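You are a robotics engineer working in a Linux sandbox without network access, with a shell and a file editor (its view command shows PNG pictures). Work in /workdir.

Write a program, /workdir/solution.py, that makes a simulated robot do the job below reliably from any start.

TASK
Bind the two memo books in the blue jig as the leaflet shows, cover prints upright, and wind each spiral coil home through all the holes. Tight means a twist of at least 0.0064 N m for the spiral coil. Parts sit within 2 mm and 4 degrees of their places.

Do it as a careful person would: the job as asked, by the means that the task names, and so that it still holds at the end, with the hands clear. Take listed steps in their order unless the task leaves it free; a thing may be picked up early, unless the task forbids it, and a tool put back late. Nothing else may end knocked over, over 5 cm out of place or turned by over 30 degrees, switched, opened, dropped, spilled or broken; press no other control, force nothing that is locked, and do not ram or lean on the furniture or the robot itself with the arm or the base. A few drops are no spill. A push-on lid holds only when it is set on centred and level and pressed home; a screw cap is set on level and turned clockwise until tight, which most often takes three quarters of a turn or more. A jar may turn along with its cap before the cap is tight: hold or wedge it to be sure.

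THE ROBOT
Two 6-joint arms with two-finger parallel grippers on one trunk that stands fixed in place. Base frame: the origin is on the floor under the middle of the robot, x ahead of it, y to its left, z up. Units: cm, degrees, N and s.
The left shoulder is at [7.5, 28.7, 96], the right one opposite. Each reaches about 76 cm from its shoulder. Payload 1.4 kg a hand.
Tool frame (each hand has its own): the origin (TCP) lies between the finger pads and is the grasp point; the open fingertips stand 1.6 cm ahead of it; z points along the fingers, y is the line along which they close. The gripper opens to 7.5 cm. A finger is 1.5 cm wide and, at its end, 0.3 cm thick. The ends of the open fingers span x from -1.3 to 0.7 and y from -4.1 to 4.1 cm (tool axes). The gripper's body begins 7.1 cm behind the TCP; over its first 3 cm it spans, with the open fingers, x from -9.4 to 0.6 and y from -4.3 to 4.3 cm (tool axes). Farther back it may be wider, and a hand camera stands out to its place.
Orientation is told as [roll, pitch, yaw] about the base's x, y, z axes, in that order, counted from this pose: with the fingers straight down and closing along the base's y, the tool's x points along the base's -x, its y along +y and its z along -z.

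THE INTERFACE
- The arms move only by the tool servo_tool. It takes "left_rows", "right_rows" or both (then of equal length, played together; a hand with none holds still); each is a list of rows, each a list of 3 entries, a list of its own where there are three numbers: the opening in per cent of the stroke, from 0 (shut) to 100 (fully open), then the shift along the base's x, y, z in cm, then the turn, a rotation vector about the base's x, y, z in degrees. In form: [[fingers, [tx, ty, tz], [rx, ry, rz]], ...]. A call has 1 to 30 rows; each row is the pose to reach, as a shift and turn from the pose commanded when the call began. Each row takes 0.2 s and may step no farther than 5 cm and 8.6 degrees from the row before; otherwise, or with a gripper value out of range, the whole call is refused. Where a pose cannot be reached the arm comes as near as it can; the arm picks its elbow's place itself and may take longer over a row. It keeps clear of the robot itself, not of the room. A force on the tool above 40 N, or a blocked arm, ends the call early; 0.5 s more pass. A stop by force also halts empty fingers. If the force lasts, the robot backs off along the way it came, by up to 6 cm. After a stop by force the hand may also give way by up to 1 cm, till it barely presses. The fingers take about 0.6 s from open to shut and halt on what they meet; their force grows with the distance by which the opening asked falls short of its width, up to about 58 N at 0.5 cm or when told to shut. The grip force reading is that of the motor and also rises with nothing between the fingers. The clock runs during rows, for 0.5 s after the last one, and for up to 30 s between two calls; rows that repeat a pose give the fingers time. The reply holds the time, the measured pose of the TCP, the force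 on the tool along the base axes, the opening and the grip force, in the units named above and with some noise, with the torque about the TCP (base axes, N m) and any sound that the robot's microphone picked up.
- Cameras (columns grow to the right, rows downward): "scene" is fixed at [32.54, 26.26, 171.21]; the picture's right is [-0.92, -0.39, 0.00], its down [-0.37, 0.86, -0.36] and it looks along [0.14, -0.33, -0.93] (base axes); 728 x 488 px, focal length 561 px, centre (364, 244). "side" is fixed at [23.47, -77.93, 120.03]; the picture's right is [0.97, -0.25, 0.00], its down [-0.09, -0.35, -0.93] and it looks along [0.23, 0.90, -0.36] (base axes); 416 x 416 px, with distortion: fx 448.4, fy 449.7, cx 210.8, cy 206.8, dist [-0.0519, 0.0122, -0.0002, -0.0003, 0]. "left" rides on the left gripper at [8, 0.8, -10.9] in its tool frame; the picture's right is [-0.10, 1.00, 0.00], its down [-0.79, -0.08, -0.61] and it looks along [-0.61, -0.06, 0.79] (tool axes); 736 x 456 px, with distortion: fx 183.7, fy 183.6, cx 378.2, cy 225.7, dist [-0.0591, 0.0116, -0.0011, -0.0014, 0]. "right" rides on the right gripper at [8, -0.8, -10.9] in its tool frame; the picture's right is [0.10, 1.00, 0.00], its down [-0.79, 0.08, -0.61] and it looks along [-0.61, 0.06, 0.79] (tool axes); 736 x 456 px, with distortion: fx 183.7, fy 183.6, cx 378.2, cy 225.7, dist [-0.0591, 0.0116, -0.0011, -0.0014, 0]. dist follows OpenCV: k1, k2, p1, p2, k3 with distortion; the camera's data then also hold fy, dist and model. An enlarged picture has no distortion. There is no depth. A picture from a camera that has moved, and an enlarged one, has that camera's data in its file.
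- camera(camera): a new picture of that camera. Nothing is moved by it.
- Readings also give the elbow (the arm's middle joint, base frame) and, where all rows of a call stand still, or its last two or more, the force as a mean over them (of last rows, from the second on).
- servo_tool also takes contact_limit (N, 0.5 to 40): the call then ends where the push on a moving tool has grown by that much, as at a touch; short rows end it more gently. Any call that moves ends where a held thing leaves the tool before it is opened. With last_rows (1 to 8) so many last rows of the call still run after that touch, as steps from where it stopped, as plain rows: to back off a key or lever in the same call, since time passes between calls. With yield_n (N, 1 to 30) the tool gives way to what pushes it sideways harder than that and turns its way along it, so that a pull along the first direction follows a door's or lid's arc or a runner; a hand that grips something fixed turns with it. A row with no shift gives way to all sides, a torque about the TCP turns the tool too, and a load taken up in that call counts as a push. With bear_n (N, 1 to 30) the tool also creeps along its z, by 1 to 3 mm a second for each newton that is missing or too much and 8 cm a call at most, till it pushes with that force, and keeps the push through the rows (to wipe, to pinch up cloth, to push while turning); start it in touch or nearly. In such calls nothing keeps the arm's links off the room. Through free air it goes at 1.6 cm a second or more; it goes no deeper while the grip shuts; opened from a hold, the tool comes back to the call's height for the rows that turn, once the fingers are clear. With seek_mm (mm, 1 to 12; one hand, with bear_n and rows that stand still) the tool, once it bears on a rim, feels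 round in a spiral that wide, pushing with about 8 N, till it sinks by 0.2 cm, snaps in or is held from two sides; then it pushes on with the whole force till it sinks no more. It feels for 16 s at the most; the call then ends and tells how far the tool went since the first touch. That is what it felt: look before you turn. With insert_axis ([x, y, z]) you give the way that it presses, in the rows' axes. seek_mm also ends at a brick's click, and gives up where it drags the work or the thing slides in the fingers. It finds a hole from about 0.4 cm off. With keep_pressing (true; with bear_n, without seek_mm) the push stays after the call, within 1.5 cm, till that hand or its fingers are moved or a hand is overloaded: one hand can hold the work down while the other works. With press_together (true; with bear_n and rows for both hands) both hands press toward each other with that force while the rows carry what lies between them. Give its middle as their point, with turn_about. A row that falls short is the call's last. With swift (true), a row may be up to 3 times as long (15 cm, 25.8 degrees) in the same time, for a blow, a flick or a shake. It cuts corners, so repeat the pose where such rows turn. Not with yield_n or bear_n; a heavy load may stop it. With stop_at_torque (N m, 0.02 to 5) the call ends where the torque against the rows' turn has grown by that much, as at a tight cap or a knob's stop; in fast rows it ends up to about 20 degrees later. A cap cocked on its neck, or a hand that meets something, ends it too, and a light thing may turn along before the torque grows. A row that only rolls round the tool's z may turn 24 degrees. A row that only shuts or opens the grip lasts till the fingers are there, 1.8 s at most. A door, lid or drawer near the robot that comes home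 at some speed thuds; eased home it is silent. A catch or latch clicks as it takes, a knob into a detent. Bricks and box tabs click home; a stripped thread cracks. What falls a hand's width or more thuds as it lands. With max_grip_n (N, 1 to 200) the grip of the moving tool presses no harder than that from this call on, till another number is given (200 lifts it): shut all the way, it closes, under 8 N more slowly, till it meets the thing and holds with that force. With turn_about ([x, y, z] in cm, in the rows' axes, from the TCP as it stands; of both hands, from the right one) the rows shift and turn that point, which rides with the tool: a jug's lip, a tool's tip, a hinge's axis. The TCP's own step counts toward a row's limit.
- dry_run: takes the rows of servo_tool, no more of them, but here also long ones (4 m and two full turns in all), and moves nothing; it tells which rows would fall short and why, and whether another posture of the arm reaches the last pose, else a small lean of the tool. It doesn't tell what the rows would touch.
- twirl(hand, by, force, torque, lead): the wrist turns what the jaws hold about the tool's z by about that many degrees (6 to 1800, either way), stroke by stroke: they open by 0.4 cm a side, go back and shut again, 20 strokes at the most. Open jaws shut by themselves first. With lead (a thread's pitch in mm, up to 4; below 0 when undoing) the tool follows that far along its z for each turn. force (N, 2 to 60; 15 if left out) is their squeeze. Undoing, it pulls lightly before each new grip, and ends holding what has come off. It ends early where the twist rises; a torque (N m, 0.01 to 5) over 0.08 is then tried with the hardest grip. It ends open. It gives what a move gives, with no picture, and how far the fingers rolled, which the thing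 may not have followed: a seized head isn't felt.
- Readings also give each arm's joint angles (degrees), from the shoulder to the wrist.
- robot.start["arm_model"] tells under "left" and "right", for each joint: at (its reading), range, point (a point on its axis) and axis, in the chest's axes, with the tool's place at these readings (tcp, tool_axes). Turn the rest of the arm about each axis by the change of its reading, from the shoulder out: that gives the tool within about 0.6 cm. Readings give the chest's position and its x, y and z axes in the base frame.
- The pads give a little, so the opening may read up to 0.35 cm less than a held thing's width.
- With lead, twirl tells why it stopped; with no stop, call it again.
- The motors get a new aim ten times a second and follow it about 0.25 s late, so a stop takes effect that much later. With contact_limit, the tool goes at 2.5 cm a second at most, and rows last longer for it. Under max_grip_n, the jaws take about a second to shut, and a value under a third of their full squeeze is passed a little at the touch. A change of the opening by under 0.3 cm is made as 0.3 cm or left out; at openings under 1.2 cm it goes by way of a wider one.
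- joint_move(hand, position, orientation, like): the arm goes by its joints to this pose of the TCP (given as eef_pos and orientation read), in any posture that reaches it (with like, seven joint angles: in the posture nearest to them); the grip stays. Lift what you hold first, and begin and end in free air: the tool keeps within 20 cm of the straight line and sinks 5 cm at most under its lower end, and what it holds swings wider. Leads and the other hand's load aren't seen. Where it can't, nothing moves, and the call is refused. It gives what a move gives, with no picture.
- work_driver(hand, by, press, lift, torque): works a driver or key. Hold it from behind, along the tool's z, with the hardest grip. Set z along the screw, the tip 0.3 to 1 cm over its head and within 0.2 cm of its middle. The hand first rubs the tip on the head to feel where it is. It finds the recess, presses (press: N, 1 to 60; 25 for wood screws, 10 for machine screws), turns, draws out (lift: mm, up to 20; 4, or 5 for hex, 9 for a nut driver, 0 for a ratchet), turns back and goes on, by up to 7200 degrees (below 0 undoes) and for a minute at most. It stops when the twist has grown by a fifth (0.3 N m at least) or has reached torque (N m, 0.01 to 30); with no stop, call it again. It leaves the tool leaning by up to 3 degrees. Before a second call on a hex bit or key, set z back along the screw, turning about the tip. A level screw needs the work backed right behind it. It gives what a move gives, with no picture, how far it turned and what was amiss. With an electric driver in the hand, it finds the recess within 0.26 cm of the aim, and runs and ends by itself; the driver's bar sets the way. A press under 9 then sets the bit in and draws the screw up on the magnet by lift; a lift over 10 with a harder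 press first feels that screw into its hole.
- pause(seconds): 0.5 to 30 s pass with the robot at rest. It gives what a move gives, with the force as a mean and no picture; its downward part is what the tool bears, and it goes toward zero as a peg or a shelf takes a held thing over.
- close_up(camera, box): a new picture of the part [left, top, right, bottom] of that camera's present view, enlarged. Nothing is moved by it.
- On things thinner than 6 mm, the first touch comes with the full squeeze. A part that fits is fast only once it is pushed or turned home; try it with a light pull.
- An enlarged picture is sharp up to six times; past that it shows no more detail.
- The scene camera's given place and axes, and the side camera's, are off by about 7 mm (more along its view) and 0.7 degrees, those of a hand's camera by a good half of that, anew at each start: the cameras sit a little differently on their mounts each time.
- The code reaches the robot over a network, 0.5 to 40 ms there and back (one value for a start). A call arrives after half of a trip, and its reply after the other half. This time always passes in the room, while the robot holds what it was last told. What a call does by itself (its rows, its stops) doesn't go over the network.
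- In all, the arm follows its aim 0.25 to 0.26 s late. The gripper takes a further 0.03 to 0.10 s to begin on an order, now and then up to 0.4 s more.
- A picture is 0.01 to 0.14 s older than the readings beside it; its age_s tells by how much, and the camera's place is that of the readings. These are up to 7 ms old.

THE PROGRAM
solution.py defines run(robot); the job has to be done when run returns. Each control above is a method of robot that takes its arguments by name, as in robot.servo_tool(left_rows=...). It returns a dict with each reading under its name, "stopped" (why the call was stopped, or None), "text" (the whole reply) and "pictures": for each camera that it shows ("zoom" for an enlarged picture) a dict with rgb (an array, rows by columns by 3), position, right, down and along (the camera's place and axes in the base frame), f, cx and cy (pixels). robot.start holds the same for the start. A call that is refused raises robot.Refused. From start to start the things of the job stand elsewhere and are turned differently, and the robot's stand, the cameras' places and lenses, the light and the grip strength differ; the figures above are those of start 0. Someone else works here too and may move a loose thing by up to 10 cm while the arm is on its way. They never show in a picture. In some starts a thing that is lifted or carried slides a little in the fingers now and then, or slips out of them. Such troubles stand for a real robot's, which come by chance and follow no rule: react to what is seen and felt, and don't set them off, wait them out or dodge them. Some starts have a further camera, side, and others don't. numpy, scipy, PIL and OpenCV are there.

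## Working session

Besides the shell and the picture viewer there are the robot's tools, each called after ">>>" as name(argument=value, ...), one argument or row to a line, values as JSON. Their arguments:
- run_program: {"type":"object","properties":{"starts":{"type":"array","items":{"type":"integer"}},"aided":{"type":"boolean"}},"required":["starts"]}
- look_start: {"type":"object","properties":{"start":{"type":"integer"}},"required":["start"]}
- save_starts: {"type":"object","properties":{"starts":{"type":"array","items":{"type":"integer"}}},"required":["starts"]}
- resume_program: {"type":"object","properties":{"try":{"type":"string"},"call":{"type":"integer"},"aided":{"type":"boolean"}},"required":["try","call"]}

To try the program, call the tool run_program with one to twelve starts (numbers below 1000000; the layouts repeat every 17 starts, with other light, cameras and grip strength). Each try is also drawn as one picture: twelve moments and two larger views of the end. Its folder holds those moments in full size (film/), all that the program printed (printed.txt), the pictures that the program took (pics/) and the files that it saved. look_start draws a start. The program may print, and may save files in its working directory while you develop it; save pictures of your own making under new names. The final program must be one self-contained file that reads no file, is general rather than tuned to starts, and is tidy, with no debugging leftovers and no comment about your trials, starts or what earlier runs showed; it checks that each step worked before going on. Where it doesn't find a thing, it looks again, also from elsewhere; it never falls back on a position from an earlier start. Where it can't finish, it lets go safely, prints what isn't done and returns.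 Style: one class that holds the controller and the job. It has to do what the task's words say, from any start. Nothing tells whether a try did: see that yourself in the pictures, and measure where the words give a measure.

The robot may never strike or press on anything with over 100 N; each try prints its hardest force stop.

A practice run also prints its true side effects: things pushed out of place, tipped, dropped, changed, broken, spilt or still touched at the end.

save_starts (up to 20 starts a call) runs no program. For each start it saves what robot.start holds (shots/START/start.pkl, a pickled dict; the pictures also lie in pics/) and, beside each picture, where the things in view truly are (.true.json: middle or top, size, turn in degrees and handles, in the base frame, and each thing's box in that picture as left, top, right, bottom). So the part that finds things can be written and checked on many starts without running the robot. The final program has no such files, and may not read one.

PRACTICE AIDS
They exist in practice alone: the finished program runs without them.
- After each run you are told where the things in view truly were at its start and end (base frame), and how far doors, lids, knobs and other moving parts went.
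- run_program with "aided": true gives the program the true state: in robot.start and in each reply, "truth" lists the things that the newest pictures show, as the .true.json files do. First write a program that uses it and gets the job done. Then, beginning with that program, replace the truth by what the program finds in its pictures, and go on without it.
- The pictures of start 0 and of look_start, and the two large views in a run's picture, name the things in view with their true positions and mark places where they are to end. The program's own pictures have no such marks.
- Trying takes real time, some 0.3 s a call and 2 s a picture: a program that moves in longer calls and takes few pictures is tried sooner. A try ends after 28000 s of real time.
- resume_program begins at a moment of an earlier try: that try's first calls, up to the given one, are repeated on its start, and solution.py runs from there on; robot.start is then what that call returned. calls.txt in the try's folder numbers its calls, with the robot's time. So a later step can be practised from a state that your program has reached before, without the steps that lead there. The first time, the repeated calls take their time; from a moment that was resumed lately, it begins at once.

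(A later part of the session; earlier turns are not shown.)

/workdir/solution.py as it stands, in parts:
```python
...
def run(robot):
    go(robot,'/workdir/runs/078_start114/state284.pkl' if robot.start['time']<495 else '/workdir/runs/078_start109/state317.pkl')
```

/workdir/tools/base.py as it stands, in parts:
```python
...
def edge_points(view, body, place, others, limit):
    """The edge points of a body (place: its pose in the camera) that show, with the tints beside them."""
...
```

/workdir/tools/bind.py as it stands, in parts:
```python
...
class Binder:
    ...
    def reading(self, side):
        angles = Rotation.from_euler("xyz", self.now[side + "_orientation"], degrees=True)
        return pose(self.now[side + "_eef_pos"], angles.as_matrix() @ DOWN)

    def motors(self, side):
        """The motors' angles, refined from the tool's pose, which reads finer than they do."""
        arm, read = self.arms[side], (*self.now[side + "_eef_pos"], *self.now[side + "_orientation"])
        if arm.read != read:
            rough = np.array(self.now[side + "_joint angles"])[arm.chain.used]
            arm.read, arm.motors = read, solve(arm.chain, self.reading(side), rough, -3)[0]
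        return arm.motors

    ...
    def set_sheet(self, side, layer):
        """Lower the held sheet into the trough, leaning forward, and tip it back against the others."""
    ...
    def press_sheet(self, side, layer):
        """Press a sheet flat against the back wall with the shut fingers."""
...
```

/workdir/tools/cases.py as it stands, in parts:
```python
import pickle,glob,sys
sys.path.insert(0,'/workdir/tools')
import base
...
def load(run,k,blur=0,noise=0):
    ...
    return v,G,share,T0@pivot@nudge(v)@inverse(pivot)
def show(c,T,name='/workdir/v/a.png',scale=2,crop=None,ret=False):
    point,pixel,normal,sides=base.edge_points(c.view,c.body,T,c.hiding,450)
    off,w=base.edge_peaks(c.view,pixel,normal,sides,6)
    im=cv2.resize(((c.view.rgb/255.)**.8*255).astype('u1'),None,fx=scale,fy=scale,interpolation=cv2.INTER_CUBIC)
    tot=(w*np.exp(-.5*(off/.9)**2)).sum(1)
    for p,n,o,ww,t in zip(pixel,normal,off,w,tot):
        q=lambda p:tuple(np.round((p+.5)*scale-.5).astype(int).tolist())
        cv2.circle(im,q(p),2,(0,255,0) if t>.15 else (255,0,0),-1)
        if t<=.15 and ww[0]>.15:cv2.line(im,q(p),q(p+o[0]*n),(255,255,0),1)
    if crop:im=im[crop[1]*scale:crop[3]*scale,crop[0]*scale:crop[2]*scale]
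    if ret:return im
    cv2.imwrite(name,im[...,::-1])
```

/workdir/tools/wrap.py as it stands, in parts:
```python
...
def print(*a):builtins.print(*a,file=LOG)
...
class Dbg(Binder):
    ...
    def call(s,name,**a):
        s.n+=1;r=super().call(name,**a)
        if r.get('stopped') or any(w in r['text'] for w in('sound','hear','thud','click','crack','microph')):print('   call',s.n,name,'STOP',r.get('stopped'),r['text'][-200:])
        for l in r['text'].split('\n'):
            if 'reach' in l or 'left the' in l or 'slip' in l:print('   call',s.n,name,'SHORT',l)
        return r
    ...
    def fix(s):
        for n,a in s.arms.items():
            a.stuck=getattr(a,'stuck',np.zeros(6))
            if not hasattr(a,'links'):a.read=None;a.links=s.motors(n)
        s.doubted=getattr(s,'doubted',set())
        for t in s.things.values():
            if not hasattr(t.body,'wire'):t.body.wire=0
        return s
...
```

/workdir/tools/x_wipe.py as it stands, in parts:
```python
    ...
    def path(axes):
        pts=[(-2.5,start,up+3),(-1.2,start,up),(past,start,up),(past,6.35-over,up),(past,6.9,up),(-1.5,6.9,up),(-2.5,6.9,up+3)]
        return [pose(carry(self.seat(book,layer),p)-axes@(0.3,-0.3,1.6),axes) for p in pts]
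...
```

```bash
cd /workdir; awk '/ruled block of the right/{f=1} f' runs/078_start109/log.txt | sed -n 9,24p | cut -c1-150;  awk '/cover of the right/{f=1} f' runs/078_start109/log.txt | sed -n 10,40p | cut -c1-150; cd tools;  export OMP_NUM_THREADS=1 OPENBLAS_NUM_THREADS=1; cat > /tmp/t.py <<'EOF'
import sys;sys.path.insert(0,'/workdir/tools')
from cases import *
ims=[]
for run,k in(('078_start109',138),('078_start109',144),('078_start109',166)):
    c=load(run,k);T=c.T0 if k==144 else c.T
    point,pixel,normal,sides=base.edge_points(c.view,c.body,T,c.hiding,450)
    m=(pixel.mean(0)-[85,110]).astype(int).clip(0);c.view.rgb=(c.view.rgb*1.6).clip(0,255)
    ims.append(show(c,T,scale=3,crop=(*m,*(m+[180,220])),ret=True))
h=min(i.shape[0] for i in ims);cv2.imwrite('/workdir/v/a.png',np.hstack([i[:h] for i in ims])[...,::-1])
EOF
python3 /tmp/t.py
```

```text
== lifted right call 208 t=340.9
   travel right room 1.43 need 1.17 0 0 q [ 38.84  30.1   93.3   25.82  75.09 -49.67]
   fit102 r jig [ 0.03  0.3   0.25  0.2  -0.19  0.15] sd [0.04 0.03 0.13 0.23 0.37 0.15] share 0.70 surprise 1 
   fit103 l jig [ 0.03 -0.    0.03  0.08 -0.09 -0.06] sd [0.2  0.26 0.27 0.36 0.59 0.31] share 0.61 surprise 0 
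   fit104 l right load [-0.05 -0.05  0.11 -0.29  0.05 -0.09] sd [0.08 0.17 0.15 0.34 0.24 0.16] share 0.96 surprise 1 
   fit105 l jig [ 0.03  0.01  0.02  0.04  0.01 -0.01] sd [0.18 0.23 0.25 0.32 0.58 0.27] share 0.59 surprise 1 
   fit106 l right load [ 0.17  0.44  0.16  0.16 -0.23  0.11] sd [0.09 0.17 0.18 0.36 0.23 0.16] share 0.99 surprise 3 
   fit107 r jig [ 0.18  0.02  0.06 -0.07 -0.14 -0.15] sd [0.03 0.03 0.13 0.3  0.39 0.15] share 0.78 surprise 3 
   fit108 r right load [-0.03 -0.24 -0.26  0.14 -0.22 -0.39] sd [0.07 0.41 0.65 3.56 0.61 0.33] share 0.90 surprise 8 
== over right call 214 t=347.1
   fit109 r jig [-0.05  0.05 -0.01 -0.21  0.07  0.07] sd [0.05 0.03 0.12 0.32 0.35 0.21] share 0.75 surprise 1 
   fit110 r right load [-0.03 -0.02 -0.03  0.11 -0.02 -0.13] sd [0.63 3.97 2.04 4.22 0.76 1.94] share 1.00 surprise 1 
   fit111 l jig [-0.   -0.01  0.01  0.05 -0.06 -0.08] sd [0.14 0.18 0.19 0.27 0.51 0.22] share 0.73 surprise 0 
   fit112 l right load [-0.01 -0.25  0.07  0.11 -0.01 -0.18] sd [0.32 0.7  0.63 1.36 0.87 0.61] share 0.84 surprise 1 
   down [  0.01   0.12   0.24   0.66 -28.04  -0.06] floor 0.31 along 0.05
== try right call 219 t=353.2
   travel right room 1.51 need 1.23 0 0 q [ 43.01  34.82  85.73  27.85  77.15 -45.92]
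   fit134 r jig [ 0.06  0.44  0.57  0.54 -0.45  0.29] sd [0.18 1.17 0.91 3.88 3.   0.88] share 0.45 surprise 1 
   fit135 l jig [-0.02 -0.09  0.04 -0.01 -0.09 -0.12] sd [0.22 0.29 0.3  0.39 0.63 0.34] share 0.70 surprise 1 
   fit136 l right load [-0.05 -0.04  0.43  0.49 -0.53  0.23] sd [0.12 0.25 0.23 0.41 0.25 0.22] share 0.97 surprise 1 
   fit137 l jig [ 0.01 -0.01 -0.    0.07 -0.01 -0.02] sd [0.18 0.23 0.26 0.35 0.62 0.27] share 0.72 surprise 0 
   fit138 l right load [0.12 0.53 0.25 0.74 0.14 0.14] sd [0.69 1.5  1.68 2.75 1.41 1.32] share 0.75 surprise 3 
   fit139 r jig [ 0.07 -0.03  0.09  0.02 -0.07 -0.05] sd [0.15 1.52 0.86 4.04 1.42 0.74] share 0.74 surprise 0 
   fit140 r right load [ 0.02  0.19 -0.15  0.61  0.28  0.06] sd [0.09 0.31 0.75 2.99 0.74 0.46] share 0.49 surprise 2 
== over right call 276 t=449.8
   fit141 r jig [ 0.14 -0.1  -0.    0.12 -0.06 -0.12] sd [0.15 0.13 0.76 3.31 1.06 0.67] share 0.31 surprise 2 
   fit142 r right load [-0.05  0.03  0.07 -0.07 -0.19 -0.13] sd [0.79 3.2  3.08 4.19 1.55 1.27] share 0.20 surprise 4 BAD
   fit143 l jig [-0.03 -0.02 -0.02  0.09  0.01 -0.06] sd [0.14 0.18 0.21 0.3  0.53 0.23] share 0.74 surprise 0 
   fit144 l right load [-0.04 -0.66 -0.45  4.62  0.07 -0.49] sd [0.63 1.4  1.83 3.29 1.67 1.02] share 0.46 surprise 5 BAD
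   fit145 l jig [ 0.   -0.01  0.    0.07  0.   -0.03] sd [0.15 0.19 0.21 0.31 0.53 0.24] share 0.78 surprise 0 
   fit146 l right load [ 0.   -1.27  0.08 -1.55  0.1   1.11] sd [1.2  2.79 2.64 3.85 2.   2.06] share 0.54 surprise 10 
   down [ -0.08  -1.11   0.95  -1.42 -28.17   1.03] floor 0.62 along 0.05
== try right call 285 t=459.1
   fit147 l jig [-0.01 -0.03 -0.01  0.06 -0.06 -0.09] sd [0.18 0.24 0.26 0.35 0.59 0.28] share 0.74 surprise 1 
   fit148 l right load [0.09 0.49 0.1  0.39 0.29 0.35] sd [0.35 0.71 0.75 1.19 0.77 0.6 ] share 0.64 surprise 3 
   fit149 r jig [-0.05  0.01 -0.02 -0.04  0.05  0.14] sd [0.07 1.28 0.76 3.75 1.34 0.34] share 0.69 surprise 0 
   second fit 0.15 0.33 0.56 [0.   1.3  0.2  0.57 2.73 0.4 ]
   fit150 r right load [0.   1.3  0.2  0.57 2.73 0.4 ] sd [0.09 0.23 1.29 3.78 0.21 0.43] share 0.56 surprise 204 BAD
== over right call 289 t=463.5
   fit151 r jig [-0.02  0.    0.   -0.02  0.01 -0.01] sd [0.08 2.46 0.8  3.91 1.49 0.37] share 0.88 surprise 0 
   fit152 r right load [ 0.14 -0.2  -0.18  0.07  0.73  0.03] sd [0.35 2.66 3.67 4.4  0.58 1.09] share 0.48 surprise 8 
   fit153 l jig [ 0.   -0.    0.    0.05  0.02 -0.03] sd [0.15 0.19 0.21 0.31 0.5  0.24] share 0.74 surprise 0 
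   second fit 0.15 0.55 0.74 [-0.04 -0.57 -0.02  0.52  0.68  0.16]
   fit154 l right load [-0.04 -0.57 -0.02  0.52  0.68  0.16] sd [0.74 1.55 1.72 2.76 1.52 1.38] share 0.74 surprise 4 
   down [ -0.04   0.02   2.01   0.78 -27.48  -0.01] floor 0.62 along 0.45
== try right call 297 t=472.9
   fit155 l jig [ 0.02 -0.03  0.03 -0.01  0.02 -0.02] sd [0.19 0.24 0.27 0.36 0.62 0.29] share 0.74 surprise 2 
```

View /workdir/v/a.png

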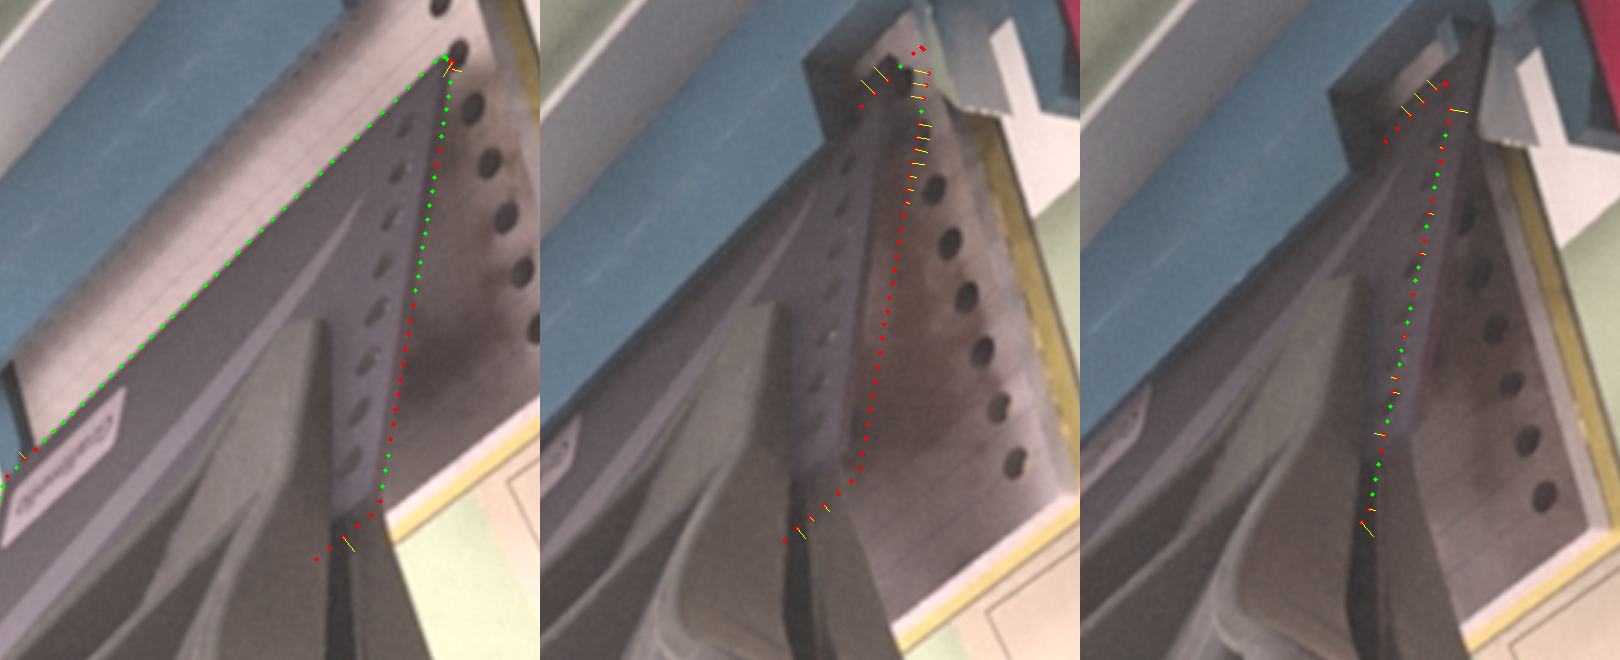

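```bash
cd /workdir; cat > solution.py <<'EOF'
import sys; sys.path.insert(0,'/workdir/tools')
from wrap import *
class D(Dbg):
    def drive(s,side,path,slack=False):
        super().drive(side,path,slack);a=s.reading(side);qa=s.motors(side).copy();o=[]
        for k in range(3):
            s.call('pause',seconds=.5);o.append(s.reading(side)[:3,3]-a[:3,3])
        print('CREEP',s.n,slack,len(path),*o,s.motors(side)-qa)
def run(robot):
    d=D(robot,'/workdir/runs/078_start109/state270.pkl').fix()
    print(sorted(d.call('close_up',camera='left',box=[100,100,300,300]).keys()))
    d.set_sheet('right',3);d.press_sheet('right',3)
EOF
```

```text
(no output)
```

>>> resume_program(
  try="078_start109",
  call=270,
  aided=true,
)

```text
start 109: the program ran to its end; ended at 624 s after 162 calls; force stops 0; side effects: none; picture: runs/083_start109/film.png
truly, at the start (base frame, cm): back board middle [39.8, 31.9, 78.4], turned -101.0 degrees; squared block middle [36.3, 32.5, 78.4], turned -101.0 degrees; ruled block middle [32.7, 33.2, 78.4], turned -101.0 degrees; front cover middle [29.2, 33.9, 78.4], turned -101.0 degrees; back board middle [36.3, -14.9, 78.4], turned -126.0 degrees; squared block middle [33.4, -12.7, 78.4], turned -126.0 degrees; ruled block middle [30.5, -10.6, 78.4], turned -126.0 degrees; front cover middle [27.7, -8.5, 78.4], turned -126.0 degrees; spiral coil middle [35.3, 15.7, 80.1], turned -100.0 degrees; spiral coil middle [33.9, 7.8, 80.1], turned -100.0 degrees; sheet rack middle [34.5, 32.9, 75.3], turned -101.0 degrees; sheet rack middle [32.0, -11.7, 75.3], turned -126.0 degrees; peg board middle [34.6, 11.7, 76.1], turned -100.0 degrees; leaflet middle [67.1, 14.2, 87.3], turned -92.0 degrees
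truly, at the end (base frame, cm): back board middle [47.4, 17.0, 79.3], turned -90.0 degrees; squared block middle [47.1, 17.0, 79.4], turned -90.0 degrees; ruled block middle [46.7, 17.0, 79.5], turned -90.0 degrees; front cover middle [46.4, 17.0, 79.6], turned -90.0 degrees; back board middle [47.4, 1.6, 79.3], turned -90.0 degrees; squared block middle [47.1, 1.6, 79.4], turned -90.0 degrees; ruled block middle [46.7, 1.6, 79.5], turned -90.0 degrees; front cover middle [46.4, 1.6, 79.6], turned -90.0 degrees; spiral coil middle [35.3, 15.7, 80.1], turned -100.0 degrees; spiral coil middle [33.9, 7.8, 80.1], turned -100.0 degrees; peg board middle [34.6, 11.7, 76.1], turned -100.0 degrees; sheet rack middle [31.9, -11.6, 75.3], turned -126.0 degrees; leaflet middle [67.1, 14.2, 87.3], turned -92.0 degrees; sheet rack middle [35.2, 32.7, 75.3], turned -101.0 degrees
```

```bash
cd /workdir; grep -v -e travel runs/083*/log.txt | cut -c1-170 | head -60
```

```text
['2.12 times; it has an f, cx and cy of its own', 'pictures', 'stopped', 'text', 'truth']
CREEP 275 False 16 [0.01 0.   0.  ] [0.02 0.   0.01] [0.03 0.   0.01] [-0.   -0.01  0.02 -0.09  0.07  0.02]
   fit134 r jig [ 0.07  0.44  0.59  0.54 -0.47  0.29] sd [0.16 1.12 0.88 3.79 2.97 0.83] share 0.43 surprise 1 
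   fit135 l jig [-0.02 -0.08  0.04  0.05 -0.1  -0.13] sd [0.22 0.29 0.3  0.39 0.62 0.33] share 0.71 surprise 1 
   fit136 l right load [-0.04 -0.04  0.42  0.5  -0.57  0.2 ] sd [0.12 0.25 0.23 0.41 0.25 0.22] share 0.96 surprise 1 
CREEP 281 False 4 [0.01 0.   0.  ] [0.02 0.   0.  ] [0.03 0.   0.  ] [-0.   -0.    0.04 -0.11  0.07  0.02]
   fit137 l jig [-0.02 -0.05  0.02  0.04 -0.01 -0.12] sd [0.19 0.24 0.26 0.35 0.54 0.28] share 0.70 surprise 2 
   fit138 l right load [0.1  0.48 0.33 0.6  0.29 0.17] sd [0.24 0.51 0.55 0.92 0.51 0.46] share 0.71 surprise 3 
   fit139 r jig [ 0.08 -0.03  0.07  0.03 -0.06 -0.09] sd [0.1  4.47 0.82 3.99 1.23 0.51] share 0.81 surprise 0 
   fit140 r right load [ 0.02  0.28 -0.1   0.68  0.45  0.05] sd [0.1  0.41 0.81 3.28 0.76 0.44] share 0.36 surprise 4 
== over right call 283 t=456.0
CREEP 287 True 1 [ 0.   -0.01 -0.01] [ 0.   -0.02 -0.02] [-0.01 -0.03 -0.03] [-0.03  0.01  0.02  0.03 -0.03  0.05]
CREEP 291 True 1 [-0.01  0.    0.  ] [-0.01  0.   -0.01] [-0.01  0.   -0.01] [ 0.01 -0.01  0.04 -0.03  0.    0.01]
CREEP 295 False 11 [ 0.    0.   -0.01] [ 0.    0.01 -0.01] [ 0.    0.01 -0.01] [ 0.01  0.02 -0.02 -0.01  0.    0.01]
   fit141 r jig [ 0.01 -0.35 -0.06 -0.14  0.23 -0.11] sd [0.14 0.05 0.28 1.34 0.98 0.67] share 0.62 surprise 3 
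   fit142 r right load [-0.    0.    0.    0.02  0.02  0.06] sd [0.67 3.2  3.12 4.27 1.59 1.09] share 0.20 surprise 0 BAD
   fit143 l jig [-0.03 -0.03 -0.01  0.04  0.   -0.07] sd [0.15 0.19 0.21 0.3  0.53 0.23] share 0.73 surprise 0 
   fit144 l right load [-0.02 -1.39 -0.19 -0.48  0.08  1.02] sd [1.09 2.54 2.96 3.9  1.95 1.82] share 0.61 surprise 14 
   down [ -0.12  -0.52   0.82   0.59 -28.2    1.32] floor 0.62 along 0.05
== try right call 297 t=471.1
      true (array([-2.98,  0.05,  0.11]), 'belief', array([-3.02, -0.58,  0.37]))
CREEP 301 False 5 [-0.01 -0.01  0.01] [-0.01  0.01  0.04] [0.02 0.01 0.05] [-0.01 -0.09  0.08 -0.14 -0.01  0.05]
CREEP 305 False 2 [0.   0.01 0.01] [0.01 0.02 0.01] [0.01 0.03 0.02] [ 0.02  0.04 -0.13  0.08  0.01  0.02]
   fit145 l jig [ 0.   -0.02  0.01  0.05  0.02 -0.05] sd [0.18 0.24 0.26 0.35 0.59 0.28] share 0.68 surprise 0 
   fit146 l right load [ 0.11  0.25 -0.37  2.48  0.24  0.51] sd [0.76 1.59 1.79 2.79 1.48 1.39] share 0.68 surprise 5 
   fit147 r jig [ 0.06  0.04  0.1   0.08 -0.11  0.19] sd [0.07 1.45 0.9  4.14 1.64 0.37] share 0.73 surprise 1 
   fit148 r right load [-0.08  0.18  0.22 -0.33 -0.45 -0.7 ] sd [0.16 0.55 1.41 2.86 1.58 0.48] share 0.38 surprise 11 
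== over right call 307 t=481.4
CREEP 311 True 1 [ 0.   -0.02 -0.01] [ 0.   -0.03 -0.01] [ 0.   -0.03 -0.01] [-0.01  0.06 -0.13  0.2   0.04  0.03]
CREEP 315 True 1 [ 0.    0.   -0.01] [ 0.   -0.01 -0.01] [ 0.   -0.01 -0.01] [-0.03  0.05 -0.08  0.12 -0.09 -0.04]
CREEP 319 True 1 [ 0.   -0.01  0.  ] [ 0.   -0.01 -0.01] [ 0.   -0.02 -0.01] [-0.02 -0.02  0.06 -0.04 -0.01 -0.02]
CREEP 323 True 1 [0.   0.01 0.  ] [0.   0.01 0.01] [0.   0.01 0.01] [ 0.01  0.01 -0.04  0.03  0.    0.01]
CREEP 327 True 1 [ 0.    0.   -0.01] [ 0.    0.   -0.01] [ 0.    0.   -0.02] [ 0.    0.02  0.02 -0.04  0.    0.  ]
CREEP 331 False 11 [-0.01  0.01  0.  ] [-0.01  0.03  0.  ] [-0.01  0.04  0.  ] [ 0.04 -0.05  0.15 -0.24  0.02  0.09]
   fit149 r jig [-0.04  0.03  0.01 -0.02 -0.02  0.22] sd [0.09 1.66 0.9  4.13 1.75 0.36] share 0.81 surprise 1 
   second fit 0.15 0.19 0.71 [ 0.36 -0.37 -0.15  0.1   0.83 -0.39]
   fit150 r right load [ 0.36 -0.37 -0.15  0.1   0.83 -0.39] sd [0.31 1.67 4.16 4.38 0.79 0.4 ] share 0.71 surprise 149 BAD
   fit151 l jig [ 0.02 -0.    0.02  0.08 -0.02 -0.11] sd [0.15 0.19 0.21 0.31 0.51 0.24] share 0.74 surprise 0 
   fit152 l right load [ 0.08 -0.53 -0.11  0.16  0.42  0.01] sd [0.7  1.52 1.73 2.83 1.46 1.32] share 0.74 surprise 1 
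   down [ -0.17   0.27   2.21   0.29 -28.41   0.46] floor 0.62 along 0.45
== try right call 333 t=509.0
      true (array([-3.11,  0.75,  1.73]), 'belief', array([-3.08,  0.24,  1.75]))
CREEP 337 False 5 [-0.01  0.    0.02] [-0.01  0.02  0.05] [0.01 0.03 0.07] [ 0.03 -0.03 -0.08  0.05  0.04 -0.05]
CREEP 341 False 3 [ 0.    0.02 -0.04] [-0.02  0.02 -0.05] [-0.03  0.02 -0.06] [ 0.02 -0.02  0.2  -0.26 -0.06  0.05]
   fit153 l jig [-0.01 -0.02 -0.    0.03  0.02 -0.08] sd [0.18 0.24 0.26 0.35 0.59 0.28] share 0.64 surprise 0 
   fit154 l right load [0.1  0.33 0.   0.49 0.23 0.28] sd [0.71 1.49 1.67 2.77 1.46 1.35] share 0.73 surprise 2 
   fit155 r jig [ 0.1   0.06  0.16  0.15 -0.19  0.17] sd [0.08 4.47 0.93 4.24 1.5  0.36] share 0.91 surprise 1 
   fit156 r right load [ 0.01  0.86  0.61  1.31  0.25 -0.03] sd [0.16 0.43 1.26 3.98 1.2  0.85] share 0.31 surprise 9 
== over right call 343 t=519.3
CREEP 347 True 1 [ 0.   -0.01  0.  ] [ 0.   -0.02  0.  ] [ 0.   -0.03  0.  ] [-0.01 -0.05  0.08 -0.05  0.04  0.08]
CREEP 351 True 1 [0.   0.01 0.  ] [0.   0.01 0.  ] [0.01 0.01 0.  ] [-0.04  0.03 -0.06  0.02 -0.11  0.08]
CREEP 355 True 1 [ 0.01  0.   -0.01] [ 0.01  0.   -0.01] [ 0.01  0.   -0.01] [ 0.    0.02 -0.02 -0.02  0.05  0.09]
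CREEP 359 True 1 [ 0.    0.   -0.01] [ 0.   -0.01 -0.02] [ 0.   -0.01 -0.04] [-0.03  0.07 -0.05  0.06 -0.09 -0.04]
CREEP 363 True 1 [ 0.   -0.01  0.  ] [ 0.01 -0.01  0.  ] [ 0.01 -0.01  0.  ] [ 0.02  0.05 -0.11  0.11  0.13  0.07]
CREEP 367 False 11 [0. 0. 0.] [-0.01  0.    0.  ] [-0.01 -0.01 -0.01] [-0.03 -0.07  0.17 -0.17 -0.08  0.01]
   fit157 r jig [ 0.05  0.01 -0.03  0.01 -0.11  0.02] sd [0.12 0.34 0.93 4.11 1.46 0.63] share 0.37 surprise 1 
   fit158 r right load [ 0.01 -0.01  0.02 -0.06  0.15  0.04] sd [0.57 3.07 3.27 4.31 1.23 0.95] share 0.22 surprise 0 BAD
   fit159 l jig [-0.    0.   -0.01  0.08  0.01 -0.08] sd [0.15 0.2  0.22 0.31 0.52 0.25] share 0.72 surprise 0 
   fit160 l right load [-0.03 -0.37 -0.16 -0.91 -0.03 -0.34] sd [0.71 1.54 1.71 2.91 1.6  1.37] share 0.68 surprise 2 
   down [ -0.46   0.33   2.37  -0.35 -27.95   0.04] floor 0.62 along 0.3
```

```bash
cd /workdir; cp tools/solution_076.py solution.py; wc -l tools/base.py tools/bind.py; ls tools; ls runs | tail -30
```

```text
  461 tools/base.py
 1075 tools/bind.py
 1536 total
Js.pkl
__pycache__
arm.py
base.py
base_v1.py
base_v4.py
bind.py
bind_v1.py
bind_v10.py
bind_v2.py
bind_v3.py
bind_v4.py
bind_v5.py
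bind_v6.py
bind_v7.py
build.py
cases.py
core.py
dev.py
dev_solution.py
ed.py
fake.py
fm.py
jigfit0.py
jigfit1.py
kin.py
lg.sh
mont.py
reach.py
solution_076.py
t_cal.py
t_cmp.py
t_coil.py
t_edge.py
t_end.py
t_fing.py
t_geo.py
t_hole.py
t_jig.py
t_lag.py
t_lag2.py
t_load.py
t_peck.py
t_r2.py
t_reach.py
t_res.py
t_res2.py
t_seat.py
t_seek.py
t_space.py
t_up.py
t_up2.py
vis.py
wrap.py
x_wipe.py
074_start43
074_start47
074_start50
074_start52
074_start89
075_start50
076_start101
076_start102
076_start103
076_start104
076_start105
076_start106
077_start101
077_start107
077_start108
077_start118
077_start135
078_start109
078_start110
078_start111
078_start112
078_start113
078_start114
078_start115
078_start152
079_start114
080_start109
081_start114
082_start109
083_start109
```

```bash
cd /workdir/tools; sed -n 1,420p bind.py
```

```text
from base import *

SIDES = ("left", "right")
TABLE_TOP = 74.0
OUTWARD = {"left": 1, "right": -1}
OTHER = {"left": "right", "right": "left"}
DOWN = np.diag([-1.0, 1, -1])
DEAD_BAND = np.array([0.32, 0.03, 0.78, 0.77, 0.68, 0.6])    # degrees; the shoulder's is per cm of the hand's reach
PLAY = np.array([0.185, 0.06, 0, 0.06, 0.07, 0.07])          # how far a link may trail its motor
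SAG = np.array([0, -0.16, -0.2, 0, 0, 0])
WANDER = 0.45
SHEET_NAMES = ("back board", "squared block", "ruled block", "cover")
HOME = 7.1
LENS = np.array([8, 0, -10.9])
FURNITURE = solid([(corners, ANY) for corners in (                                  # in the jig's axes
    box((-60, 40), (-70, 70), (-9, 0)),                                             # table
    [(x, y, z) for y in (-35, 35) for x, z in ((4.5, 0), (24, 27), (40, 0))],       # leaflet
    box((-29, -22.5), (36, 41), (0, 90)), box((-90, -23), (36, 80), (0, 33)), box((-90, -23), (41, 80), (0, 90)))], 99)


def leaning(heading, pitch):
    """Tool axes with the fingers turned from straight down toward a heading."""
    return turn(Z * heading) @ turn(-Y * pitch) @ DOWN


def viewpoint(point, target, below=14, heading=None):
    """The pose at a point from which a hand's camera sees a target, so many degrees clear of the fingers."""
    way, pitch = target - point, 0
    heading = np.degrees(np.arctan2(way[1], way[0])) if heading is None else heading
    for _ in range(4):
        ray = (target - carry(pose(point, leaning(heading, pitch)), LENS)) @ turn(Z * heading)
        pitch = max(0, np.degrees(np.arctan2(ray[0], -ray[2])) + below - 33)
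    return pose(point, leaning(heading, pitch))


def blend(A, B, count):
    step = gap(A, B)
    return [A @ nudge(step * (k + 1) / count) for k in range(count)]


def shifted(T, shift):
    return pose(shift) @ T


class Binder:
    def __init__(self, robot):
        self.robot, self.now = robot, dict(robot.start)
        self.arms, self.things, self.slots = {}, {}, {}
        self.x, self.cov = np.zeros(0), np.zeros((0, 0))
        self.laid = dict.fromkeys(SIDES, 0)
        self.pegged, self.doubted = [-4, 4], set()
        for side in SIDES:
            lens = view_of(robot.start["pictures"][side])
            arm = self.arms[side] = Record(chain=chain_of(robot.start, side), way=np.zeros(6), stuck=np.zeros(6), read=None,
                                           opening=7.5, lens=lens, mount=inverse(self.reading(side)) @ lens.place, table=None)
            arm.links = arm.seen = arm.aim = self.motors(side)
            self.unknown(side, [2] * 5 + [4] + [WANDER] * 6 + [0.4] * 3)
            self.unknown(side + " mount", [0.3] * 6)

    # ------------------------------------------------------------ what is believed

    def unknown(self, name, spread):
        if name not in self.slots:
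            self.slots[name] = slice(len(self.x), len(self.x) + len(spread))
            self.x, self.cov = np.pad(self.x, (0, len(spread))), np.pad(self.cov, (0, len(spread)))
        s = self.slots[name]
        self.x[s] = self.cov[s] = self.cov[:, s] = 0
        self.loosen(name, spread)

    def loosen(self, name, spread):
        self.cov[self.slots[name], self.slots[name]] += np.diag(np.square(spread))

    def expect(self, name, body, place, spread, holder=None, **notes):
        self.things[name] = Record(body=body, place=place, holder=holder, **notes)
        self.unknown(name, spread)

    def where(self, name, x=None):
        x = self.x if x is None else x
        thing = self.things[name]
        place = thing.place @ nudge(x[self.slots[name]])
        if thing.holder is None:
            return place
        return (self.tool if thing.holder in SIDES else self.where)(thing.holder, x) @ place

    def reading(self, side):
        angles = Rotation.from_euler("xyz", self.now[side + "_orientation"], degrees=True)
        return pose(self.now[side + "_eef_pos"], angles.as_matrix() @ DOWN)

    def motors(self, side):
        """The motors' angles, refined from the tool's pose, which reads finer than they do."""
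        arm, read = self.arms[side], (*self.now[side + "_eef_pos"], *self.now[side + "_orientation"])
        if arm.read != read:
            rough = np.array(self.now[side + "_joint angles"])[arm.chain.used]
            arm.read, arm.motors = read, solve(arm.chain, self.reading(side), rough, -3)[0]
        return arm.motors

    def joints(self, side):
        arm, motors = self.arms[side], self.motors(side)
        arm.links = np.clip(arm.links, motors - PLAY, motors + PLAY)
        return arm.links

    def kept(self, side, q):
        """How much of the arm's local error, as last seen, still holds at q."""
        return np.exp(-np.sum((q - self.arms[side].seen) ** 2) / 55 ** 2)

    def true_chain(self, side, q, x=None):
        chain, e = self.arms[side].chain, (self.x if x is None else x)[self.slots[side]]
        return Record(at=chain.at - e[:6] - self.kept(side, q) * e[6:12], points=chain.points + e[12:],
                      tool=shifted(chain.tool, e[12:]), axes=chain.axes, limits=chain.limits)

    def tool(self, side, x=None, q=None):
        q = self.joints(side) if q is None else q
        return forward(self.true_chain(side, q, x), q)[0]

    def camera(self, side, x=None):
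        x = self.x if x is None else x
        return self.tool(side, x) @ self.arms[side].mount @ nudge(x[self.slots[side + " mount"]])

    def age(self, side):
        arm, q = self.arms[side], self.joints(side)
        if np.abs(q - arm.seen).max() > 0.15:
            kept, s = self.kept(side, q), slice(self.slots[side].start + 6, self.slots[side].start + 12)
            self.x[s] *= kept
            self.cov[s] *= kept
            self.cov[:, s] *= kept
            self.cov[s, s] += np.eye(6) * (WANDER ** 2 * (1 - kept ** 2) + 0.06 ** 2)
            arm.seen = q

    # ------------------------------------------------------------ seeing

    def call(self, name, **arguments):
        reply = getattr(self.robot, name)(**arguments)
        self.now.update(reply)
        return reply

    def picture(self, side, points=None, border=2.0):
        """A picture by a hand's camera, enlarged to these points of the room if any are given."""
        arm = self.arms[side]
        if points is None:
            view = view_of(self.call("camera", camera=side)["pictures"][side])
        else:
            seen = carry(inverse(self.camera(side)), points)
            seen = seen[seen[:, 2] > np.maximum(2, 0.4 * np.abs(seen[:, :2]).max(1))]
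            if not len(seen):
                return self.picture(side)
            pixels, rim = project(arm.lens, seen), border * arm.lens.f / seen[:, 2:]
            low = np.clip((pixels - rim).min(0), 0, arm.lens.size - 60)
            high = np.clip((pixels + rim).max(0), low + 60, arm.lens.size)
            view = view_of(self.call("close_up", camera=side, box=[*map(float, low), *map(float, high)])["pictures"]["zoom"])
        if arm.table is None:
            ground = np.array([(x, y, TABLE_TOP) for x in np.arange(32, 56, 0.7) for y in np.arange(-20, 30, 0.7)])
            arm.table = table_chroma(view, carry(inverse(view.place), ground))
        view.table, view.side = arm.table, side
        T = view.place @ inverse(arm.mount)
        self.now[side + "_eef_pos"] = T[:3, 3]
        self.now[side + "_orientation"] = Rotation.from_matrix(T[:3, :3] @ DOWN).as_euler("xyz", degrees=True)
        for each in SIDES:
            self.age(each)
        return view

    def trough(self, side, x=None):
        return self.where("jig", x) @ station(1 if side == "left" else 0)

    def seat(self, side, layer):
        return self.trough(side) @ pose((-sum(THICK[:layer]) - THICK[layer] / 2, 6.4, 0))

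    def scenery(self, without=()):
        """The bodies on the table and the hands, with their poses."""
        found = {name: (thing.body, self.where(name)) for name, thing in self.things.items()}
        for side in SIDES:
            found[side + " hand"] = (solid(hand_parts(self.now[side + "_opening"]), 99), self.tool(side))
            if self.laid[side]:
                stack = box((-sum(THICK[:self.laid[side]]), 0), (0, 12.75), (0, 7.6))
                found[side + " sheet"] = (solid([(stack, sheet_tint(side, self.laid[side] - 1))], 99), self.trough(side))
        return [item for name, item in found.items() if name not in without]

    def weigh(self, view, body, place, others, least=0.3, near=None):
        """Fit a body to a picture, starting from its believed pose, and take the result into the belief."""
        def seen(x):
            return inverse(self.camera(view.side, x)) @ place(x)
        T0, C = seen(self.x), inverse(self.camera(view.side))
        pivot = pose(body.point.mean(0) * (1 - (body.wire > 0) * (X + Y)))
        H = slopes(lambda x: gap(T0 @ pivot, seen(x) @ pivot), self.x)[1]
        rough = np.diag(np.square([0.015] * 3 + [0.1] * 3))
        spread = H @ self.cov @ H.T + rough
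        search = 1.5 * spread + 4 * rough
        if near is not None:
            search = np.linalg.inv(np.linalg.inv(search) + np.diag(1 / np.square(near)))
        self.search = search
        hiding = [(other, C @ at, 0.25) for other, at in others]
        sight = view, body, lambda v: T0 @ pivot @ nudge(v) @ inverse(pivot), lambda v: hiding
        v, G, share = settle([sight], np.zeros(6), search)
        for other, lead in ((search / 12, 0.08), (search + np.diag(np.square([0.4] * 3 + [1] * 3)), 0.15)):
            if share < 0.66 and near is None and not body.wire:
                fit = settle([sight], np.zeros(6), other)
                if fit[2] > max(share + lead, 0.55):
                    self.note("second fit", lead, share, fit[2], fit[0])
                    (v, G, share), search = fit, other
        if v @ np.linalg.solve(spread + 4 * rough, v) > 25 and share > 0.66:
            self.loosen(view.side, [0] * 6 + [0.5] * 6 + [0] * 3)
            spread = H @ self.cov @ H.T + rough
        pull = (G + np.linalg.inv(search)) @ v
        mix = np.linalg.inv(np.eye(6) + G @ spread)
        surprise = float(v @ np.linalg.solve(spread + 4 * rough, v))
        good = share >= least and surprise < 60
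        self.note_fit(view, body, T0, T0 @ pivot @ nudge(v) @ inverse(pivot), hiding, v, G, share, surprise, good)
        if good:
            gain = self.cov @ H.T @ mix
            self.x = self.x + gain @ pull
            self.cov = self.cov - gain @ G @ H @ self.cov
            self.cov = (self.cov + self.cov.T) / 2
        return good

    def note_fit(self, *a):
        pass

    def spot(self, view, name, **options):
        return self.weigh(view, self.things[name].body, lambda x: self.where(name, x), self.scenery([name]), **options)

    def look(self, side, *names, border=2.5, **options):
        """Measure these things with a hand's camera; tells whether all of them were found."""
        points = np.vstack([carry(self.where(name), self.things[name].body.point[::5]) for name in names])
        view = self.picture(side, points, border)
        return all([self.spot(view, name, **options) for name in names])

    def look_at_fingers(self, side):
        fingers = solid(finger_parts(self.now[side + "_opening"], 2), 0.07)
        up = fingers.point[:, 2]
        fingers = thinned(fingers, (up > -3.2) & ((np.abs(fingers.along[:, 2]) > 0.3) | (up > 1.5)))
        view = self.picture(side, carry(self.tool(side), fingers.point), 1.2)
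        return self.weigh(view, fingers, lambda x: self.tool(side, x), [])

    def discover(self, view, name, body, xs, ys, yaws):
        """Search a picture for a thing on the table, and measure it."""
        camera, before = self.camera(view.side), self.things.pop(name, None)
        level = self.where("jig")[2, 3] if "jig" in self.things else TABLE_TOP
        hand = inverse(camera) @ self.tool(view.side)
        covers = [carry(hand, corners) for corners, _ in finger_parts(self.now[view.side + "_opening"])]
        covers += [carry(inverse(camera) @ self.where(known), thing.body.corners)
                   for known, thing in self.things.items() if known not in self.doubted]
        for score, x, y, yaw in seek(view, camera, body, level, xs, ys, yaws, covers):
            self.note("seek", name, score, x, y, yaw)
            if score > 0.42:
                self.expect(name, body, pose((x, y, level), turn(Z * yaw)), [3, 3, 0.15, 0.1, 0.1, 2 if name == "jig" else 8])
                if self.look(view.side, name, border=2, least=0.35, near=[1, 1, 1, 4, 4, 6]):
                    return True
                del self.things[name]
        if before:
            self.expect(name, before.body, before.place, [0] * 6)
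        return False

    # ------------------------------------------------------------ moving

    def angles(self, side, goal, q=None, margin=2.0):
        """The joint readings at which the tool truly has a pose, and by how much they miss it."""
        q = self.joints(side) if q is None else q
        for _ in range(2):
            q, miss = solve(self.true_chain(side, q), goal, q, margin)
        return q, miss

    def drive(self, side, path, slack=False):
        """Play joint angles as rows, with each joint led by its dead band; with slack, the others rest."""
        arm, first = self.arms[side], self.joints(side)
        aims, turned = [arm.aim], first
        for q in path:
            moved = np.abs(q - turned) > (0.01 if slack else 0.2)
            way = np.where(moved, np.sign(q - turned), 0 if slack else arm.way)
            arm.way, arm.links = way, np.where(way != arm.way, turned, arm.links)
            T, points, _ = forward(arm.chain, q)
            band = PLAY + DEAD_BAND * [1, np.hypot(*(carry(T, -11 * Z) - points[1])[:2]), 1, 1, 1, 1]
            band += slack * 0.17 * np.clip(arm.stuck * arm.way, 0, 4)
            turned, aim = np.where(moved, q, turned), q + SAG + arm.way * band
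            step = gap(forward(arm.chain, aims[-1])[0], forward(arm.chain, aim)[0])
            count = int(1 + max(np.linalg.norm(step[:3]) / 4.2, np.linalg.norm(step[3:]) / 7.5))
            aims += list(np.linspace(aims[-1], aim, count + 1)[1:])
        aims += aims[-1:] * 2
        for k in range(0, len(aims) - 1, 30):
            origin, *part = [forward(arm.chain, aim)[0] for aim in aims[k:k + 31]]
            rows = [[arm.opening / 0.075, (T[:3, 3] - origin[:3, 3]).tolist(),
                     turn_vector(T[:3, :3] @ origin[:3, :3].T).tolist()] for T in part]
            if not self.servo(side, rows):
                raise RuntimeError("a move of the %s arm was cut short (%s)" % (side, self.now["stopped"] or "out of reach"))
        short = (self.joints(side) - first) * arm.way < 0.3 * np.abs(path[-1] - first)
        arm.aim, arm.stuck = aims[-1], slack * short * arm.way * (1 + np.maximum(0, arm.stuck * arm.way))

    def servo(self, side, rows, **options):
        """Play rows; where they are cut short, the pose that was reached becomes the commanded one."""
        reply = self.call("servo_tool", **{side + "_rows": rows}, **options)
        short = SIDES if reply["stopped"] else [side] * ("out of reach" in reply["text"])
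        for each in short:
            self.arms[each].aim, self.arms[each].way = self.motors(each) + SAG, np.zeros(6)
        if short and not reply["stopped"]:
            self.call("joint_move", hand=side, position=list(self.now[side + "_eef_pos"]),
                      orientation=list(self.now[side + "_orientation"]), like=list(self.now[side + "_joint angles"]))
        return not short

    def grip(self, side, opening, force=200):
        arm = self.arms[side]
        arm.opening = min(opening, 7.5)
        self.servo(side, [[arm.opening / 0.075, [0, 0, 0], [0, 0, 0]]] * 2, max_grip_n=force)
        return self.now[side + "_opening"]

    def trace(self, side, poses, q=None, margin=2.0):
        """Joint angles along a list of poses, and the worst miss."""
        path, worst = [], 0
        for T in poses:
            q, miss = self.angles(side, T, q, margin)
            path.append(q)
            worst = max(worst, miss)
        return path, worst

    def line(self, side, *goals, step=0.8):
        poses = [self.tool(side)]
        for goal in goals:
            way = gap(poses[-1], goal)
            poses += blend(poses[-1], goal, int(1 + max(np.linalg.norm(way[:3]), np.linalg.norm(way[3:]) / 4) / step))
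        path, miss = self.trace(side, poses[1:])
        if miss > 2.5:
            raise RuntimeError("a move is out of the %s arm's reach" % side)
        self.drive(side, path)

    def home_in(self, side, goal, point=(0, 0, 0), within=0.15, tries=5):
        """Correct the arm until a point of the tool is where the goal puts it."""
        arm = self.arms[side]
        for _ in range(tries):
            miss = gap(self.tool(side) @ pose(point), goal @ pose(point))
            if np.linalg.norm(miss[:3]) < within and np.linalg.norm(miss[3:]) < 1:
                return True
            q, wanted = self.joints(side), self.angles(side, goal)[0]
            _, points, axes = forward(arm.chain, q)
            lever = np.maximum(8, np.linalg.norm(np.cross(axes, carry(goal, point) - points), axis=1))
            error = np.abs(np.radians(wanted - q)) * lever
            self.drive(side, [np.where(error >= min(error.max(), within / 2), wanted, q)], slack=True)
        return False

    def obstacles(self, side, without=()):
        """What a hand has to keep clear of: bodies with their poses."""
        found = self.scenery([side + " hand", side + " load", *without])
        found.append((solid([(box((-30, 18), (-60, 60), (60, 93)), ANY)], 99), np.eye(4)))
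        if OTHER[side] + " hand" not in without:
            joints, link = self.links(OTHER[side], self.joints(OTHER[side])), box(*[(-4, 4)] * 3)
            found.append((solid([(np.vstack([link + a, link + b]), ANY) for a, b in zip(joints, joints[1:])], 99), np.eye(4)))
        if "jig" in self.things:
            found.append((FURNITURE, self.where("jig")))
        if "peg board" in self.things and "coils" not in without:
            found += [(solid([(post(0.95, 0, 11), ANY)], 99), self.where("peg board") @ pose(Y * y)) for y in self.pegged]
        return found

    def outline(self, side, opening=None, slip=2):
        """Points on a hand and on what it holds, also where that may slip to, in the tool's axes."""
        opening = self.now[side + "_opening"] if opening is None else opening
        lens = carry(self.arms[side].mount, box((-1.5, 1.5), (-1.5, 1.5), (-1.5, 1.5)))
        hand = solid(hand_parts(opening) + [(lens, ANY)], 0.5)
        points = [hand.point, hand.corners, np.linspace((0, 0, -11), LENS, 8)]
        if side + " load" in self.things:
            held = inverse(self.tool(side)) @ self.where(side + " load")
            points += [carry(held, self.things[side + " load"].body.point[::3] - down * Z) for down in (0, slip)]
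        return np.vstack(points)

    @staticmethod
    def room_left(points, poses, obstacles):
        """About the least distance of moving points from the obstacles."""
        points, least = np.vstack([carry(T, points) for T in poses]), np.inf
        for body, place in obstacles:
            local = carry(inverse(place), points)
            least = min([least] + [(local @ p[:, :3].T + p[:, 3]).max(1).min() for p in body.planes])
        return least

    def links(self, side, q):
        """The elbow and the joints of the wrist."""
        return forward(self.true_chain(side, q), q)[1][2:]

    def arm_room(self, side, path, obstacles):
        """About the least distance of a moving forearm and wrist from the obstacles."""
        joints = np.array([self.links(side, q) for q in path])
        points = np.vstack([*np.linspace(joints[:, 0], joints[:, 1], 9), joints[:, 2], joints[:, 3]])
        return self.room_left(points, [np.eye(4)], obstacles) - 4.6

    def hardship(self, side, opening, without=()):
        """A function that tells how badly a list of poses lacks room or reach."""
        points, obstacles = self.outline(side, opening), self.obstacles(side, without)

        def lack(poses, room=1.8):
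            path, miss = self.trace(side, poses, self.arms[side].chain.at, 3)
            return 3 * max(0, room - min(self.room_left(points, poses, obstacles), self.arm_room(side, path, obstacles))) + 5 * miss
        return lack

    def travel(self, side, goal):
        """Go to a pose through free air, over whatever stands in the way."""
        q0, points, obstacles = self.joints(side), self.outline(side), self.obstacles(side)
        q1, miss = self.angles(side, goal, self.arms[side].chain.at)
        if miss > 1:
            raise RuntimeError("a pose is out of the %s arm's reach" % side)
        ends = [self.tool(side), self.tool(side, q=q1)]
        need = min(2.15, self.room_left(points, ends, obstacles), self.arm_room(side, [q0, q1], obstacles)) - 0.15
        best = None
        for up0, up1 in sorted(((a, b) for a in (0, 4, 8, 13) for b in (0, 4, 8, 13)), key=sum):
            stops = [q0] + [self.angles(side, shifted(T, (-0.3 * up, 0, up)), q)[0]
                            for T, q, up in zip(ends, (q0, q1), (up0, up1)) if up] + [q1]
            path = [q for a, b in zip(stops, stops[1:]) for q in np.linspace(a, b, 2 + int(np.linalg.norm(b - a) / 4.5))[1:]]
            room = min(self.room_left(points, [self.tool(side, q=q) for q in path], obstacles),
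                       self.arm_room(side, path, obstacles))
            if best is None or room > best[0]:
                best = room, path
            if room >= need:
                break
        self.note("travel", side, "room", best[0], "need", need, up0, up1, "q", q1)
        if best[0] < min(need, 0.3):
            raise RuntimeError("no free way for the %s arm" % side)
        self.drive(side, best[1])

    def note(self, *a):
        pass

    def waiting_place(self, side):
        if "jig" not in self.things:
            return np.array([35, 13 * OUTWARD[side], TABLE_TOP + 28])
        x, y, z = self.where("jig")[:3, 3]
        return np.array([max(x - 22, 32), y + 16 * OUTWARD[side], z + 27])
```

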